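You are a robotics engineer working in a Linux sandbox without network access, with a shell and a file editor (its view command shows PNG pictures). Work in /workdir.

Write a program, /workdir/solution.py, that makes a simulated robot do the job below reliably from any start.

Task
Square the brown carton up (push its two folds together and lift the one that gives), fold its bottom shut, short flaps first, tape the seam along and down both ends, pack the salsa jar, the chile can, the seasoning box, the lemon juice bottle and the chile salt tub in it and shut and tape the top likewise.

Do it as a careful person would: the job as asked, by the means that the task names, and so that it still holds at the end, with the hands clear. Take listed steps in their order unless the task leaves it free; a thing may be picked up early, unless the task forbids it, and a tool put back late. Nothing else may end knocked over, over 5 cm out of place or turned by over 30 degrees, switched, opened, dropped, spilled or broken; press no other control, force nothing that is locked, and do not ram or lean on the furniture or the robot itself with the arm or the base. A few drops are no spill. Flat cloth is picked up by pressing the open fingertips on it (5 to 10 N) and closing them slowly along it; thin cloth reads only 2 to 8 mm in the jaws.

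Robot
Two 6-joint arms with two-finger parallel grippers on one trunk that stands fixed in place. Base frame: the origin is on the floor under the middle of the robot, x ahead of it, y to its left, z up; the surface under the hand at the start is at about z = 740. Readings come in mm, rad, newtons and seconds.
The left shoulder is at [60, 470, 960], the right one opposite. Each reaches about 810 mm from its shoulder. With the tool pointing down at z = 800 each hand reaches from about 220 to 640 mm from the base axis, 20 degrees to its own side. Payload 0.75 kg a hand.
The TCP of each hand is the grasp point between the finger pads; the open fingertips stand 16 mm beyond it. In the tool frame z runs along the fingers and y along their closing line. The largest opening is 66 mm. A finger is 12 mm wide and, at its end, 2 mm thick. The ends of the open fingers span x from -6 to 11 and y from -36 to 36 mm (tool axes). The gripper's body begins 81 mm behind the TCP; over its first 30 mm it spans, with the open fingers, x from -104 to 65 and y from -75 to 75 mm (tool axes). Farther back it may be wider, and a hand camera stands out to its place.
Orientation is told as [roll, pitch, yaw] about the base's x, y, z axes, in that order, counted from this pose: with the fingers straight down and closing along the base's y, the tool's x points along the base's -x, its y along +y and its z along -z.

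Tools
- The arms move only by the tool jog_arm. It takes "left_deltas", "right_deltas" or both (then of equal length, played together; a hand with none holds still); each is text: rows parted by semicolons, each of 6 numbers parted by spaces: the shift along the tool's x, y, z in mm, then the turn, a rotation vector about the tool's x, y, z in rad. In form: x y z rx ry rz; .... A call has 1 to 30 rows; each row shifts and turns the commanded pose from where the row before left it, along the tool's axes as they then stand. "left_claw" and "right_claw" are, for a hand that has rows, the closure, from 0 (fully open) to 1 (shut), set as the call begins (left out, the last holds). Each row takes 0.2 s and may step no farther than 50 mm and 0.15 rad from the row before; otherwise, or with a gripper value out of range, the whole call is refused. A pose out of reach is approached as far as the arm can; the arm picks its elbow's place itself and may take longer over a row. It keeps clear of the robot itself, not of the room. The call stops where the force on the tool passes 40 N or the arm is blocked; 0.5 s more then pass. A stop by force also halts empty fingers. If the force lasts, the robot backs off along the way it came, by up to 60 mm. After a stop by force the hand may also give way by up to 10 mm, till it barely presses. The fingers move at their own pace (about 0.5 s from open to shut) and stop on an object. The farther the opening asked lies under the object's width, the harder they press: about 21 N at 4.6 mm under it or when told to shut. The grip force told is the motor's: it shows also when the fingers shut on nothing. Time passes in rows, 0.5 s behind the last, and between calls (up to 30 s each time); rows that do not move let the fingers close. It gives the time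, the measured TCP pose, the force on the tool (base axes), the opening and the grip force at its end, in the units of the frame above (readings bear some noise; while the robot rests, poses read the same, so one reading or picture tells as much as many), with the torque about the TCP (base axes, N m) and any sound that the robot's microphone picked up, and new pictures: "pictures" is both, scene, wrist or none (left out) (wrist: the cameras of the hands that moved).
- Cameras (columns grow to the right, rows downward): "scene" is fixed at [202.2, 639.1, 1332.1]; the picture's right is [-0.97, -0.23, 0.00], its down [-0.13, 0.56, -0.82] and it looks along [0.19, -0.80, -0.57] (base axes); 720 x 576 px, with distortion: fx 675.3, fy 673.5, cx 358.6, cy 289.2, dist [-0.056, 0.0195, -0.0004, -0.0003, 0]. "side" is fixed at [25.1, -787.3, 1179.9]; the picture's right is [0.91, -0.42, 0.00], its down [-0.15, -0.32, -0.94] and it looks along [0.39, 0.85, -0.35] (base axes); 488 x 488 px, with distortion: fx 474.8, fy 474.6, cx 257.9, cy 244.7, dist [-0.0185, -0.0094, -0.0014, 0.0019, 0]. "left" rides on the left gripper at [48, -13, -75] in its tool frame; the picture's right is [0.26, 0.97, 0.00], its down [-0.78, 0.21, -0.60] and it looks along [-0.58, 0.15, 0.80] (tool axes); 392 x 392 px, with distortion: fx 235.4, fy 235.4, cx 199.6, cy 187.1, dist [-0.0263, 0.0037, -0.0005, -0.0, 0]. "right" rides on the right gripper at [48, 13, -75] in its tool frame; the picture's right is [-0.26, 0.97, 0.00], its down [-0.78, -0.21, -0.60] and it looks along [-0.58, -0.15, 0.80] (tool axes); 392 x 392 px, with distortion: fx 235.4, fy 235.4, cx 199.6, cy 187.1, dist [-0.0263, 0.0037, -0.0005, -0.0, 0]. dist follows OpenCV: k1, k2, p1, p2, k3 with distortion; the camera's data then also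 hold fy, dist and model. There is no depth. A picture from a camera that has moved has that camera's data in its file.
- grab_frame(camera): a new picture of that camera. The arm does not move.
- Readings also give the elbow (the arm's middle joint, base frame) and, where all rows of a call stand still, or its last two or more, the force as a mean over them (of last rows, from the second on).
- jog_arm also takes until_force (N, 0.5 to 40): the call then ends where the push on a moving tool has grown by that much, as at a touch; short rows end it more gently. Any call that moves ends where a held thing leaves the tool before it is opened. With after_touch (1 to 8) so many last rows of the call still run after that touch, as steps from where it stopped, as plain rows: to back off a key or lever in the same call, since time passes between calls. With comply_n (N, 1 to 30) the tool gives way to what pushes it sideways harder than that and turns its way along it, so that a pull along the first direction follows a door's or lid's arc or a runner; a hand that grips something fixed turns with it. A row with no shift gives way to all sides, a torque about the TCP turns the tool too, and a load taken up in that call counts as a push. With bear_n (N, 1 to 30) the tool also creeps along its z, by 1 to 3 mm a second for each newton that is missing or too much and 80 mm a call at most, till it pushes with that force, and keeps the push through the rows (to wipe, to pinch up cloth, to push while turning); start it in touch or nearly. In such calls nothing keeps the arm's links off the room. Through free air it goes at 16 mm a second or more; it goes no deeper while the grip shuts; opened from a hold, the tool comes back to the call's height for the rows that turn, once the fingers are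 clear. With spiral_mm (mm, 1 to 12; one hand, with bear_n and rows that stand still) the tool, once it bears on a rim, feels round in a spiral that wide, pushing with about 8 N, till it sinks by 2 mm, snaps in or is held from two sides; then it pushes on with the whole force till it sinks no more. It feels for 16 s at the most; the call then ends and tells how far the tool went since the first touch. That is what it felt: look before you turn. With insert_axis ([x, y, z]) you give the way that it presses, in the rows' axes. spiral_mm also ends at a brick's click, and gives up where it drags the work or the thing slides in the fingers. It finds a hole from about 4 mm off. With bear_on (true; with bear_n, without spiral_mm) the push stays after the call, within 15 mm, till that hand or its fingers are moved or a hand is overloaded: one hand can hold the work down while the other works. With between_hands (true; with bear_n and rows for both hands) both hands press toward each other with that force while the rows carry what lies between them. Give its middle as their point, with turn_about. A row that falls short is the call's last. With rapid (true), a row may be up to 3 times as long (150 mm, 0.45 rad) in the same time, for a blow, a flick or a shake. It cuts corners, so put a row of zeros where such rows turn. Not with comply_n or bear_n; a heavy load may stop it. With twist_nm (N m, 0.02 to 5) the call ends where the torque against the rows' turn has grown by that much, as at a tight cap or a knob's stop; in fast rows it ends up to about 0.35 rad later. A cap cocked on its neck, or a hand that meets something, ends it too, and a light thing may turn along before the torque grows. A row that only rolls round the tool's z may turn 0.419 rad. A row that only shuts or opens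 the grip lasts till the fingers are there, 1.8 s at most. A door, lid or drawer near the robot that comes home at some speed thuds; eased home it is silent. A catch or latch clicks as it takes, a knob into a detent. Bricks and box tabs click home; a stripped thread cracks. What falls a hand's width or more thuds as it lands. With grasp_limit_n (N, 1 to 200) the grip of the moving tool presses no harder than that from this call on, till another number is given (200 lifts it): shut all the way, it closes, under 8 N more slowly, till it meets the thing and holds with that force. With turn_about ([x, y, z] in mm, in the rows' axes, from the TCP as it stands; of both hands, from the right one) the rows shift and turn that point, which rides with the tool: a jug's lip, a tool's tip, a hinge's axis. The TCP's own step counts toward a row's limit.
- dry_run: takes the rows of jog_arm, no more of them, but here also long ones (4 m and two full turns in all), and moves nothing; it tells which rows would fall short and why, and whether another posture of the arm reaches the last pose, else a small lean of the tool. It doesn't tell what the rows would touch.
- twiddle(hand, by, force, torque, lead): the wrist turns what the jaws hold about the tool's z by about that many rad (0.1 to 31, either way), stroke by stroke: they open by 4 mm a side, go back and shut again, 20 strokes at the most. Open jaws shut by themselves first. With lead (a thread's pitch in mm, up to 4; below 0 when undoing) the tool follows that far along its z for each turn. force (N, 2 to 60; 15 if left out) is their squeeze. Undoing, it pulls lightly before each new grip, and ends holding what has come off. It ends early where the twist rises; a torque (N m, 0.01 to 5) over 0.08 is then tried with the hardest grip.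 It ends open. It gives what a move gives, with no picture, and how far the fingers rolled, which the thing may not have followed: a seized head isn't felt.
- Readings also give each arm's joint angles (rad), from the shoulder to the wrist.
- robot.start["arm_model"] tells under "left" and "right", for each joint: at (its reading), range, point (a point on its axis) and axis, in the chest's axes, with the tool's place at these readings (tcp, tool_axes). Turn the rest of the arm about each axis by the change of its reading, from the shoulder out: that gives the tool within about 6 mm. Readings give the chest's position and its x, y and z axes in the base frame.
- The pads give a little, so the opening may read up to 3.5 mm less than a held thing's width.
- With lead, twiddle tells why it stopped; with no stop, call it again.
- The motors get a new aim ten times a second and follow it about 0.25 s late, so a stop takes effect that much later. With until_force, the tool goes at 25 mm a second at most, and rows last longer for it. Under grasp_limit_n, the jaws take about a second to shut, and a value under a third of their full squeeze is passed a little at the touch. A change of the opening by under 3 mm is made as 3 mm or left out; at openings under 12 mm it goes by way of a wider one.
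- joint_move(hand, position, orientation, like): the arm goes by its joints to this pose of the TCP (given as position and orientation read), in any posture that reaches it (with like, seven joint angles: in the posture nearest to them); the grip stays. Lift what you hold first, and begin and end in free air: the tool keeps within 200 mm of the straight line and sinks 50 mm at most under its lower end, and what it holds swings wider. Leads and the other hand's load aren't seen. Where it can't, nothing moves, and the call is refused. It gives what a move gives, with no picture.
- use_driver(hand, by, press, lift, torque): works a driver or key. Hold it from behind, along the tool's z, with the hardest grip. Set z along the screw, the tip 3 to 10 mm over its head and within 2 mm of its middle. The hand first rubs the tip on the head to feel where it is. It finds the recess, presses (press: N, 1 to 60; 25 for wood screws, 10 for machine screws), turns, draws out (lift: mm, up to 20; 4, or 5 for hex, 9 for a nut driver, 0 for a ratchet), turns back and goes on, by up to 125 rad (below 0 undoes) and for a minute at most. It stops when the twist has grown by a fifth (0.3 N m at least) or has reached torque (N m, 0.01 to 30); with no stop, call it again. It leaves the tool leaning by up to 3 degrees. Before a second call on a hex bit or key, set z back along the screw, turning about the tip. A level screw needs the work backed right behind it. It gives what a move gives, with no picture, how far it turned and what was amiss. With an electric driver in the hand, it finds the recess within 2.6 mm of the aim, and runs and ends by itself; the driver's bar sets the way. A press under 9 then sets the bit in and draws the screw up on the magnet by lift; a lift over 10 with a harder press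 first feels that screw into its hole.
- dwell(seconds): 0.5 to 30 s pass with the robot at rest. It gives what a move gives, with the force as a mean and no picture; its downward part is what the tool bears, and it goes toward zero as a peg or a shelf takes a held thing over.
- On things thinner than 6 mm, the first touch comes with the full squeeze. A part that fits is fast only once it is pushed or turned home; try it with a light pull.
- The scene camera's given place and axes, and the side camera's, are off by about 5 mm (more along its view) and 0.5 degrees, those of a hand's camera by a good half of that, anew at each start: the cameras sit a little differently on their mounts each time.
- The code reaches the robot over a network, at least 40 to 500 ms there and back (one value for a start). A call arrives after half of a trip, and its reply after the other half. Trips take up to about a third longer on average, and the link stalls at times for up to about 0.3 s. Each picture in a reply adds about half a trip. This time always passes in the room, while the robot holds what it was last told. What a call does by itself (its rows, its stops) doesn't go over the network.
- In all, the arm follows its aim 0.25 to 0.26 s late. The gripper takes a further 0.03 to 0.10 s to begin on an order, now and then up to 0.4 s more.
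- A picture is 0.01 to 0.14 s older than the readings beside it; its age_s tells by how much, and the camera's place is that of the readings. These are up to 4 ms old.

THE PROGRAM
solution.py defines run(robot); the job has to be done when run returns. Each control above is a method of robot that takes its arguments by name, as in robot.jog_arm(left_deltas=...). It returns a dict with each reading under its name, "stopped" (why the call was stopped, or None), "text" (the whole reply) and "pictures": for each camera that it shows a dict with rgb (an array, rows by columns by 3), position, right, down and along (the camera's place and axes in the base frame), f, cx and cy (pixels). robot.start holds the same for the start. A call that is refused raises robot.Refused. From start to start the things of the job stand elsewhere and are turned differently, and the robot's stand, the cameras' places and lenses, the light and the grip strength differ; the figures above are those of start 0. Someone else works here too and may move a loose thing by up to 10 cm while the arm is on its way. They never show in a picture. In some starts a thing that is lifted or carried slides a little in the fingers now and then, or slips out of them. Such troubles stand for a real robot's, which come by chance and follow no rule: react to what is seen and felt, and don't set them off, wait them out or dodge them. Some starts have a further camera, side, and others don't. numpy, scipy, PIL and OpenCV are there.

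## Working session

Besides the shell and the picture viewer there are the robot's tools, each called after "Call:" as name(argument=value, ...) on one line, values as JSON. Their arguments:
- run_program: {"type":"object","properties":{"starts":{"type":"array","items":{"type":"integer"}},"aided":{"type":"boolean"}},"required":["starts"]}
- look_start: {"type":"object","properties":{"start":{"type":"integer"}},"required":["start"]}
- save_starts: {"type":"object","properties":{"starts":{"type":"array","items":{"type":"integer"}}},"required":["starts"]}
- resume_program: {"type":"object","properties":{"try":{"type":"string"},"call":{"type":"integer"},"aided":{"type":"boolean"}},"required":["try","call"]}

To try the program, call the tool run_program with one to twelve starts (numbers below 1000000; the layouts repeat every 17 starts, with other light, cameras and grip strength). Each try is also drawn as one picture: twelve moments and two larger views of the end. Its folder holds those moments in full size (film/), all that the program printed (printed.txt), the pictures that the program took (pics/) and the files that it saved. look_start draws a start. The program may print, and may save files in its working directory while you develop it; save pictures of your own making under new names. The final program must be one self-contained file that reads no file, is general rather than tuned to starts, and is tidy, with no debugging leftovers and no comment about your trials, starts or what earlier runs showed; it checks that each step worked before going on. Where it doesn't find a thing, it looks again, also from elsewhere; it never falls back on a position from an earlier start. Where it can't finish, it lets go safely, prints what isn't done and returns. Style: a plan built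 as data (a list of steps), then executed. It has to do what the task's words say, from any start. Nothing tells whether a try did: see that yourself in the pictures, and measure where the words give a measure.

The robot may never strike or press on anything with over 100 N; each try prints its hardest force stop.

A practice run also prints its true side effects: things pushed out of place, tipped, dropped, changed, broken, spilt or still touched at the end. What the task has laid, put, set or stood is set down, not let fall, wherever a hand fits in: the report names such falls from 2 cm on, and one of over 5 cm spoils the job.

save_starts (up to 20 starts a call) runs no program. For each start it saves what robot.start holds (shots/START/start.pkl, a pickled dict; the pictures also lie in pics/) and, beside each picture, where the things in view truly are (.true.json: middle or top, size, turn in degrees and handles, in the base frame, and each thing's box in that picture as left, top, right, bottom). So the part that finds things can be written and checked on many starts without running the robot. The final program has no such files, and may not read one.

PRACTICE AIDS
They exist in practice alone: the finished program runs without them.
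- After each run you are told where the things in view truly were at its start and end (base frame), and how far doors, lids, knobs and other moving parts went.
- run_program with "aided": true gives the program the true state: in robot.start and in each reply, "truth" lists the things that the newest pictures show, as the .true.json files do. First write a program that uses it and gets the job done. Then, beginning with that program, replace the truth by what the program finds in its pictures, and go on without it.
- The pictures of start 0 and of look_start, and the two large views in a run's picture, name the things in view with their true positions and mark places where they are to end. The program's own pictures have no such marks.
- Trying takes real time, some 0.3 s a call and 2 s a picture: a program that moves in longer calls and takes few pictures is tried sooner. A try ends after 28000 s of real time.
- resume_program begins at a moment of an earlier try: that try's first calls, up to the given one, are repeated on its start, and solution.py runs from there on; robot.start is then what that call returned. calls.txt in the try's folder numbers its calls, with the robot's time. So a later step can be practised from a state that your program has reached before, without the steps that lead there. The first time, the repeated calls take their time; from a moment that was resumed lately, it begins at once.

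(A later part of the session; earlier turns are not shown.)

```bash
cd /workdir && cat solution.py && wc -l src/*.py && cat src/z_plan.py && cat src/o_shut.py && cat src/k_fold.py
```

```text
import sys; sys.path.insert(0,'/workdir/dev')
from harness import *
def run(robot):
    job,k=begin(robot); rig=job.rig
    trace(job)
    steps(job,k)
   147 src/a_math.py
    75 src/b_kin.py
    97 src/c_view.py
   141 src/d_carton.py
   177 src/e_fit.py
   290 src/f_rig.py
   111 src/g_things.py
   162 src/h_job.py
   140 src/i_carry.py
   152 src/j_square.py
   188 src/k_fold.py
   201 src/l_tape.py
    63 src/m_turn.py
    93 src/n_pack.py
    47 src/o_shut.py
    29 src/z_plan.py
  2113 total
PLAN = [
    ('find the carton', survey),
    ('find the tape gun and the groceries', find_things),
    ('make room on the table', clear_table),
    ('slide the flat carton into place', straighten),
    ('lift the right fold', start_fold),
    ('push the folds together', push_folds),
    ('square the carton up', square_up),
    ('stand the carton bottom up', stand_up),
    ('fold the short bottom flaps', fold_short_flaps),
    ('start the long bottom flaps', start_long_flaps),
    ('fold the long bottom flaps', fold_long_flaps),
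    ('tape half of the bottom', tape_half),
    ('turn the carton round', turn_round),
    ('tape the other half of the bottom', tape_half),
    ('turn the carton over', turn_over),
    ('spread the top flaps', spread_flaps),
    ('pack the salsa jar', pack, 'salsa jar'),
    ('pack the chile can', pack, 'chile can'),
    ('pack the seasoning box', pack, 'seasoning box'),
    ('pack the lemon juice bottle', pack, 'lemon juice bottle'),
    ('pack the chile salt tub', pack, 'chile salt tub'),
    ('fold the short top flaps', fold_short_top_flaps),
    ('fold the far top flap over them', fork_far_flap),
    ('fold the long top flaps', fold_long_flaps),
    ('tape half of the top', tape_half),
    ('turn the carton round', turn_round),
    ('tape the other half of the top', tape_half),
]
def fold_short_top_flaps(job):
    """Fold the spread short flaps in, down to the groceries; they spring half way back."""
    rig = job.rig
    for attempt in range(3):
        centre(job)
        carton = job.carton
        flaps = upper_flaps(carton, standing(carton)[1])
        way = [(-78, 28), (-45, 34), (-15, 53), (25, 50), (42, 33), (50, 8), (50, -3), (50, -3), (50, 8), (40, 100)]
        rig.travel(tucking(carton, -85, 75, 32, 0), claw=dict.fromkeys(HANDS, 0), within=4)
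        rig.go(*[tucking(carton, *point, 32, 0) for point in way], step=11)
        job.believe(carton.set(dict.fromkeys(flaps, 38.0)))
        job.observe(dict.fromkeys(flaps, (-50, 90)))
        if min(job.carton.angles[flap] for flap in flaps) > 22:
            return
    raise Trouble('the short top flaps do not stay folded')


def forking(carton, inward, height, across, roll):
    """Both hands astride the far long flap: the inner fingertips so far inside the short walls, over their hinges and
    inside the far wall, the outer ones rolled up by so many degrees."""
    middle, along, far = standing(carton)
    station = {}
    for hand, side in SIDE.items():
        flat = leaning(-side * along, 55, UP)
        frame = axes(flat[:, 2], x=mix(flat[:, 0], -far, roll))
        point = middle + side * (105 - inward) * along + (49 + height) * UP + (70 - across) * far
        station[hand] = tip_at(point, frame, -34 * np.sign(frame[:, 1] @ far))
    return station


def fork_far_flap(job):
    """Hold each short flap down with one finger while the other finger folds the far long flap over it."""
    rig = job.rig
    for attempt in range(3):
        centre(job)
        carton, flaps = job.carton, long_flaps(job.carton)
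        shorts = upper_flaps(carton, standing(carton)[1])
        rig.travel(forking(carton, 5, 82, 51, 8), claw=dict.fromkeys(HANDS, 66), within=2.5)
        rig.go(forking(carton, 24, 42, 51, 8), forking(carton, 38, 22, 51, 8), step=12)
        for height, across, roll in ((1, 51, 12), (1, 51, 45), (1, 52, 68), (11, 72, 52), (8, 96, 35), (6, 111, 15), (1, 112, 4)):
            rig.go(forking(carton, 44, height, across, roll), step=7, push=dict.fromkeys(HANDS, -4.0 * UP))
        rig.go(forking(carton, 36, 32, 100, 30), forking(carton, 20, 90, 85, 30), step=12)
        job.believe(carton.set({**dict.fromkeys(shorts, 86.0), flaps['right']: 48.0}))
        job.observe({**dict.fromkeys(shorts, (30, 92)), **dict.fromkeys(flaps.values(), (-12, 70))})
        if job.carton.angles[flaps['right']] > 25:
            return
    raise Trouble('the far top flap could not be folded over the short ones')
BENCH = np.array([312.0, 0.0, 0.0])


def standing(carton):
    """The middle of a standing carton, and the ways along its seam to the right and across it to the far side."""
    along = unit(level(carton.frame[:, 0]))
    along = along * -np.sign(along[1])
    return carton.middle, along, cross(UP, along)


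def upper_flap(carton, toward):
    """The name of the flap at the upper end of the wall that faces some way."""
    wall = WALLS[int(np.argmax(carton.plates()[1][:4, :, 2] @ toward))]
    return f"{wall} {'top' if carton.frame[2, 1] > 0 else 'bottom'}"


def upper_flaps(carton, way):
    return [upper_flap(carton, side * way) for side in (-1, 1)]


def stand_up(job):
    """Take the lying carton by its upper bottom flap and stand it on its top flaps."""
    rig, arm = job.rig, job.arms['right']
    for attempt in range(3):
        _, along, far = front_wall(job.carton)
        pinch, walls = job.carton.plates()[0][2] - 93 * far, job.carton.angles['walls']
        goal = Carton(np.array([305.0, -40.0, TABLE_Z + 123.5]), axes(AHEAD, x=heading(-90)), job.carton.angles)
        end = goal.plates()[0][2] + 93 * UP

        def frame(pitch, along):
            far = cross(UP, along)
            return axes(mix(mix(far, -UP, pitch), -along, 25), y=-mix(UP, far, pitch))

        first, last = frame(25, along), frame(90, heading(-90))
        lifted, top = pinch + 90 * far + 90 * UP, level(end) + 1025 * UP
        rig.travel({'left': rest_pose('left'), 'right': backed(tip_at(pinch, first), 62)}, claw={'right': 66}, within=3)
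        rig.go({'right': tip_at(pinch, first)}, step=15)
        rig.claw({'right': 0}, rows=2)
        if arm.gap > 1.0:
            rig.go({'right': tip_at(lifted, first)}, {'right': tip_at(level(lifted + top) / 2 + 1025 * UP, frame(55, heading(-90)))},
                   {'right': tip_at(top, last)}, {'right': tip_at(end + 14 * UP, last)}, step=16, swing=0.08)
            rig.go({'right': tip_at(end - 2 * UP, last)}, step=5)
            job.believe(goal)
        rig.claw({'right': 50})
        rig.go({'right': backed(arm.target, 65)}, step=20)
        job.observe({'walls': (walls - 15, walls + 15)})
        if job.carton.frame[2, 1] < -0.9:
            return
    raise Trouble('the carton could not be stood up')


def centre(job):
    """If the standing carton has strayed, take it between the fingertips and slide it back to the bench."""
    rig = job.rig
    for attempt in range(2):
        carton, (middle, along, _) = job.carton, standing(job.carton)
        shift, swing = level(BENCH - middle), wrap(-90 - bearing(along))
        if np.abs(shift / [22, 45, 1]).max() < 1 and abs(swing) < 9:
            return

        def pushers(share, off, height=28.0):
            way = heading(bearing(along) + swing * share)
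            return {hand: tip_at(middle + shift * share + SIDE[hand] * (110 + off) * way + height * UP,
                                 leaning(-SIDE[hand] * way, 66, -AHEAD)) for hand in HANDS}

        rig.travel(pushers(0, 70, 60), claw=dict.fromkeys(HANDS, 0))
        rig.go(pushers(0, 14, 32), step=16)
        rig.go(pushers(0, -6), pushers(0, -6), pushers(0.5, -6), pushers(1, -6), step=8,
               push={hand: -5.0 * SIDE[hand] * along for hand in HANDS})
        rig.go(pushers(1, 16, 32), pushers(1, 70, 70), step=16)
        job.believe(carton.changed({'yaw': swing, 'x': shift[0], 'y': shift[1]}))
        job.observe()


def tucking(carton, inward, height, lean, gap=66.0):
    """Both hands' inner fingertips, so far inside the short walls and so high over the short flaps' hinges."""
    middle, along, far = standing(carton)
    station = {}
    for hand, side in SIDE.items():
        frame = leaning(-side * along, lean, -far)
        point = middle + side * (105 - inward) * along + (49 + height) * UP
        station[hand] = tip_at(point, frame, np.sign(frame[:, 1] @ along) * -side * (gap / 2 + 1))
    return station


def fold_short_flaps(job):
    """Push the short flaps into the empty carton and crease them against their walls, so that they stay shut."""
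    rig = job.rig
    for attempt in range(3):
        carton = job.carton
        flaps = upper_flaps(carton, standing(carton)[1])
        way = [(-25, 60, 35), (5, 56, 35), (25, 50, 32), (42, 33, 28), (48, 5, 25), (46, -15, 25), (42, -30, 25)]
        rig.travel(tucking(carton, -25, 105, 35), claw=dict.fromkeys(HANDS, 66), within=4)
        rig.go(*[tucking(carton, *point) for point in way], step=10)
        for gap in (54, 42, 29):
            rig.go(tucking(carton, 42 - 0.9 * (66 - gap), -30 - 0.2 * (66 - gap), 25, gap), step=6, claw=dict.fromkeys(HANDS, gap))
        rig.go(tucking(carton, 42, -30, 25), step=8, claw=dict.fromkeys(HANDS, 66))
        rig.go(tucking(carton, 46, 5, 25), tucking(carton, 46, 100, 25), step=14)
        job.believe(carton.changed({'walls': 89 - carton.angles['walls'], **dict(zip('xy', (carton.angles['walls'] - 89) * -1.2 * carton.frame[:2, 0]))})
                    .set(dict.fromkeys(flaps, 94.0)))
        job.observe({'walls': (75, 100), **dict.fromkeys(flaps, (20, 120))})
        if min(job.carton.angles[flap] for flap in flaps) > 78:
            return
    raise Trouble('the short flaps do not stay down')


def on_long_flap(carton, hand, angle, radius, off=0.0):
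    """A point on the long flap that a hand works on (the right one has the far flap), and the way along that flap."""
    middle, _, far = standing(carton)
    out = SIDE[hand] * far
    away = mix(UP, -out, angle)
    return middle + 53 * UP + 71.5 * out + radius * away + off * mix(out, UP, angle), away


def pinching(carton, hand, angle, back=0.0):
    """A hand's grip on the corner of its long flap."""
    (point, away), side = on_long_flap(carton, hand, angle, 54), SIDE[hand] * standing(carton)[1]
    return backed(tip_at(point + 74 * side, axes(mix(-away, -side, 55), x=SIDE[hand] * away)), back)


def long_flaps(carton):
    return dict(zip(HANDS, upper_flaps(carton, standing(carton)[2])))


def start_long_flaps(job):
    """Roll the long flaps inward by their corners, so that they keep a slant."""
    rig = job.rig
    for attempt in range(3):
        carton, flaps = job.carton, long_flaps(job.carton)
        begin = {hand: min(carton.angles[flaps[hand]], 35) for hand in HANDS}

        def grips(angle, share=1.0, back=0.0):
            return {hand: pinching(carton, hand, begin[hand] + (angle - begin[hand]) * share, back) for hand in HANDS}

        rig.travel(grips(0, 0, 65), claw=dict.fromkeys(HANDS, 50), within=3)
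        rig.go(grips(0, 0), step=16)
        rig.claw(dict.fromkeys(HANDS, 0), rows=2)
        rig.go(grips(54, 0.35), grips(54, 0.7), grips(54), grips(54), grips(30), step=8, swing=0.08)
        rig.claw(dict.fromkeys(HANDS, 30))
        rig.go(grips(27, 1, 70), step=16)
        job.believe(carton.set(dict.fromkeys(flaps.values(), 25.0)))
        job.observe(dict.fromkeys(flaps.values(), (-12, 60)))
        if min(job.carton.angles[flap] for flap in flaps.values()) > 16:
            return
    raise Trouble('the long flaps could not be started')


def creasing(carton, hand, angle, off=7.0):
    """A hand's shut fingertips on the outside of its long flap."""
    _, along, far = standing(carton)
    point = on_long_flap(carton, hand, angle, 55, off)[0] + 8 * SIDE[hand] * along
    return tip_at(point, leaning(-SIDE[hand] * along, 41, -far))


def fold_long_flaps(job):
    """Press both long flaps down, so that they stay half shut; if the near one stands upright, the far one goes first."""
    rig = job.rig
    for attempt in range(3):
        carton, flaps, far = job.carton, long_flaps(job.carton), standing(job.carton)[2]
        begin = {hand: carton.angles[flaps[hand]] for hand in HANDS}
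        rig.travel({hand: raised(creasing(carton, hand, begin[hand], 20), 40.0) for hand in HANDS}, claw=dict.fromkeys(HANDS, 0), within=2.5)
        rig.go(*[{hand: creasing(carton, hand, begin[hand], off) for hand in HANDS} for off in (20, 7)], step=12)
        lead = 0 if begin['left'] > 15 else 80
        for angle in (-10, 20, 42, 60, 76, 91)[0 if lead else 2:]:
            angles = {'left': max(angle, begin['left']), 'right': np.clip(angle + lead, begin['right'], 91)}
            rig.go({hand: creasing(carton, hand, angles[hand]) for hand in HANDS}, step=5,
                   push={hand: -9.0 * (angles[hand] > 15) * mix(SIDE[hand] * far, UP, angles[hand]) for hand in HANDS})
        rig.shift({hand: 75 * UP + 35 * SIDE[hand] * far for hand in HANDS}, step=14)
        job.believe(carton.set(dict.fromkeys(flaps.values(), 50.0)))
        job.observe(dict.fromkeys(flaps.values(), (0, 85)))
        if min(job.carton.angles[flap] for flap in flaps.values()) > 40:
            return
    raise Trouble('the long flaps do not stay folded')


def holding(carton, at, height, across=0.0):
    """The left hand's open fingertips on either side of the seam."""
    middle, along, far = standing(carton)
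    return tip_at(middle + at * along + across * far + (56 + height) * UP, leaning(along, 35, along))


def hold_shut(job):
    """Press both long flaps down with the left hand, which stays there."""
    rig, carton = job.rig, job.carton
    rig.travel({'left': holding(carton, -72, 75)}, claw={'left': 66}, within=2.5)
    rig.go({'left': holding(carton, -72, 30)}, step=12)
    rig.go({'left': holding(carton, -72, 4)}, step=6, push={'left': -16.0 * UP})
    job.believe(carton.set(dict.fromkeys(long_flaps(carton).values(), 90.0)))
```

Call:
resume_program(try="100_start7", call=497, aided=true)

```text
start 7: the program ran to its end; ended at 1138 s after 201 calls; force stops 0; side effects: none; picture: runs/101_start7/film.png
truly, at the start (base frame, mm): brown carton middle [315.0, 75.0, 742.0], turned -90.0 degrees; salsa jar middle [417.0, 287.0, 778.0], turned 28.0 degrees; brown carton inside top [268.0, 75.0, 813.0], turned -90.0 degrees; chile can middle [499.0, 32.0, 770.0], turned 83.0 degrees; seasoning box middle [526.0, 219.0, 779.0], turned 67.0 degrees; lemon juice bottle middle [474.0, -83.0, 782.0], turned -48.0 degrees; chile salt tub middle [490.0, -160.0, 781.0], turned -90.0 degrees; brown carton back wall middle [315.0, -65.0, 751.0], turned to 178.0 degrees (shut 90.0, open 0.0); brown carton back top flap middle [404.0, -65.0, 751.0], turned to 0.0 degrees (shut 90.0, open 0.0); brown carton back bottom flap middle [226.0, -65.0, 751.0], turned to 0.0 degrees (shut 90.0, open 0.0); red tape gun middle [356.0, -283.0, 769.0], turned 5.0 degrees; brown carton front top flap middle [404.0, 75.0, 742.0], turned to 0.0 degrees (shut 90.0, open 0.0); brown carton left wall middle [315.0, 110.0, 748.0], turned to 2.0 degrees (shut 90.0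, open 0.0); brown carton left top flap middle [400.0, 110.0, 748.0], turned to 0.0 degrees (shut 90.0, open 0.0); brown carton front bottom flap middle [226.0, 75.0, 742.0], turned to 0.0 degrees (shut 90.0, open 0.0); brown carton left bottom flap middle [230.0, 110.0, 748.0], turned to 0.0 degrees (shut 90.0, open 0.0)
truly, at the end (base frame, mm): brown carton middle [312.0, 78.0, 795.0], turned 5.0 degrees; brown carton front top flap middle [315.0, 42.0, 848.0], turned to 89.8 degrees (shut 90.0, open 0.0); brown carton back top flap middle [328.0, -29.0, 848.0], turned to 89.9 degrees (shut 90.0, open 0.0); brown carton left top flap middle [250.0, 2.0, 844.0], turned to 89.7 degrees (shut 90.0, open 0.0); brown carton back wall middle [331.0, -65.0, 795.0], turned to 92.8 degrees (shut 90.0, open 0.0); brown carton right top flap middle [392.0, 11.0, 844.0], turned to 89.7 degrees (shut 90.0, open 0.0); red tape gun middle [356.0, -282.0, 769.0], turned 5.0 degrees; brown carton left wall middle [215.0, -3.0, 795.0], turned to 87.2 degrees (shut 90.0, open 0.0); brown carton right wall middle [428.0, 16.0, 795.0], turned to 87.2 degrees (shut 90.0, open 0.0); brown carton front bottom flap middle [315.0, 42.0, 742.0], turned to 90.0 degrees (shut 90.0, open 0.0)
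truly, parts that move: brown carton back wall turns from 90 (shut) to 0 (open) degrees: 178 at the start, 92.7 to 178 on the way, 92.8 at the end; brown carton back top flap turns from 90 (shut) to 0 (open) degrees: 0 at the start, -0.2 to 90.1 on the way, 89.9 at the end; brown carton back bottom flap turns from 90 (shut) to 0 (open) degrees: 0 at the start, 0 to 90.3 on the way, 90 at the end; brown carton front top flap turns from 90 (shut) to 0 (open) degrees: 0 at the start, 0 to 89.9 on the way, 89.8 at the end; brown carton left wall turns from 90 (shut) to 0 (open) degrees: 2 at the start, 2 to 87.3 on the way, 87.2 at the end; brown carton left top flap turns from 90 (shut) to 0 (open) degrees: 0 at the start, -47 to 97.2 on the way, 89.7 at the end; brown carton front bottom flap turns from 90 (shut) to 0 (open) degrees: 0 at the start, 0 to 90.3 on the way, 90 at the end; brown carton left bottom flap turns from 90 (shut) to 0 (open) degrees: 0 at the start, 0 to 90 on the way, 89.7 at the end
09,-179,865 d3,-1,2 F6,3,-8 g0
  L15 t=1055 C 222,8,795 y85 t90 a=87 BT=90 FT=90 LT=90 RT=90 jar 338,50,785 can 326,-42,777 box 293,7,782 tub 259,63,788 |l tip 394,81,822 d2,0,-3 F1,-1,5 g0 |r tip 177,-74,823 d-1,-4,-4 F2,0,4 g0
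  L16 t=1062 C 317,-67,795 y179 t90 a=87 BT=90 FT=90 LT=90 RT=90 jar 268,46,785 can 361,39,777 box 314,3,782 tub 260,-34,788 |l tip 224,80,822 d-1,-2,-3 F-4,7,3 g0 |r tip 405,-77,820 d-4,-1,-1 F-9,-7,3 g0
  L20 t=1065 C 317,-67,795 y179 t90 a=87 BT=90 FT=90 LT=90 RT=90 jar 268,45,785 can 361,39,777 box 314,3,782 tub 260,-34,788 |l tip 221,103,893 d2,-1,-1 F0,-1,-7 g0 |r tip 403,-101,890 d-2,-1,2 F1,1,-8 g0
  L15 t=1078 C 317,-67,795 y179 t90 a=87 BT=90 FT=90 LT=90 RT=90 |l tip 448,54,819 d-2,4,-0 F1,-1,4 g0 |r tip 174,-49,830 d-1,-3,-11 F-0,-6,12 g0
  L16 t=1084 C 349,-32,795 y-111 t90 a=87 BT=90 FT=90 LT=90 RT=90 |l tip 262,110,817 d-4,3,2 F7,-6,-1 g0 |r tip 371,-113,824 d-5,-0,-5 F-8,-5,2 g0
  L20 t=1087 C 349,-32,795 y-111 t90 a=87 BT=90 FT=90 LT=90 RT=90 |l tip 259,131,891 d-1,6,1 F2,-1,-8 g0 |r tip 370,-137,895 d-4,-0,-3 F3,3,-5 g0
   1099.8 right hand out of reach, approached as far as the arm can: row 4 (row 4: the arm would meet the robot's body; short by 8.0 mm and 0.0 rad)
  L15 t=1100 C 349,-32,795 y-111 t90 a=87 BT=90 FT=90 LT=90 RT=90 |l tip 400,36,816 d-1,0,3 F1,-1,4 g0 |r tip 146,-54,831 d-0,-4,-12 F1,-1,5 g0
  L16 t=1108 C 321,74,795 y-1 t90 a=87 BT=90 FT=90 LT=90 RT=90 |l tip 224,77,818 d-1,1,1 F-3,8,5 g0 |r tip 404,-78,828 d-3,0,-9 F-10,-9,2 g0
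  L20 t=1111 C 321,74,795 y-1 t90 a=87 BT=90 FT=90 LT=90 RT=90 |l tip 224,98,892 d-1,4,-0 F1,-1,-8 g0 |r tip 403,-100,897 d-2,-2,-5 F0,1,-7 g0
  L15 t=1119 C 321,74,795 y-1 t90 a=87 BT=90 FT=90 LT=90 RT=90 |l tip 449,59,817 d1,-2,2 F2,-1,5 g0 |r tip 183,-60,819 d-4,3,0 F1,-0,3 g0
  L16 t=1126 C 312,78,795 y5 t90 a=87 BT=90 FT=90 LT=90 RT=90 |l tip 257,116,817 d1,-3,2 F7,-8,-5 g0 |r tip 369,-115,816 d-3,2,3 F-8,-5,3 g0
  L20 t=1128 C 312,78,795 y5 t90 a=87 BT=90 FT=90 LT=90 RT=90 |l tip 257,138,890 d1,-1,2 F0,-1,-8 g0 |r tip 369,-135,887 d-3,-2,5 F1,1,-8 g0
FAILED 25 turn the carton round
m_turn.py", line 30, in turn_round / spin(job) / m_turn.py", line 22, in spin / job.observe() / h_job.py", line 73, in observe / raise Trouble('the carton is not where it should be') / built.Trouble: the carton is not where it should be / 
 t=1133 C 312,78,795 y5 t90 a=87 BT=90 FT=90 LT=90 RT=90
   belief C 240,0,797 y89 up [ 0.  1. -0.] a=89 BB=90 BT=90 FB=90 FT=90 LB=91 LT=82 RB=92 RT=87
```

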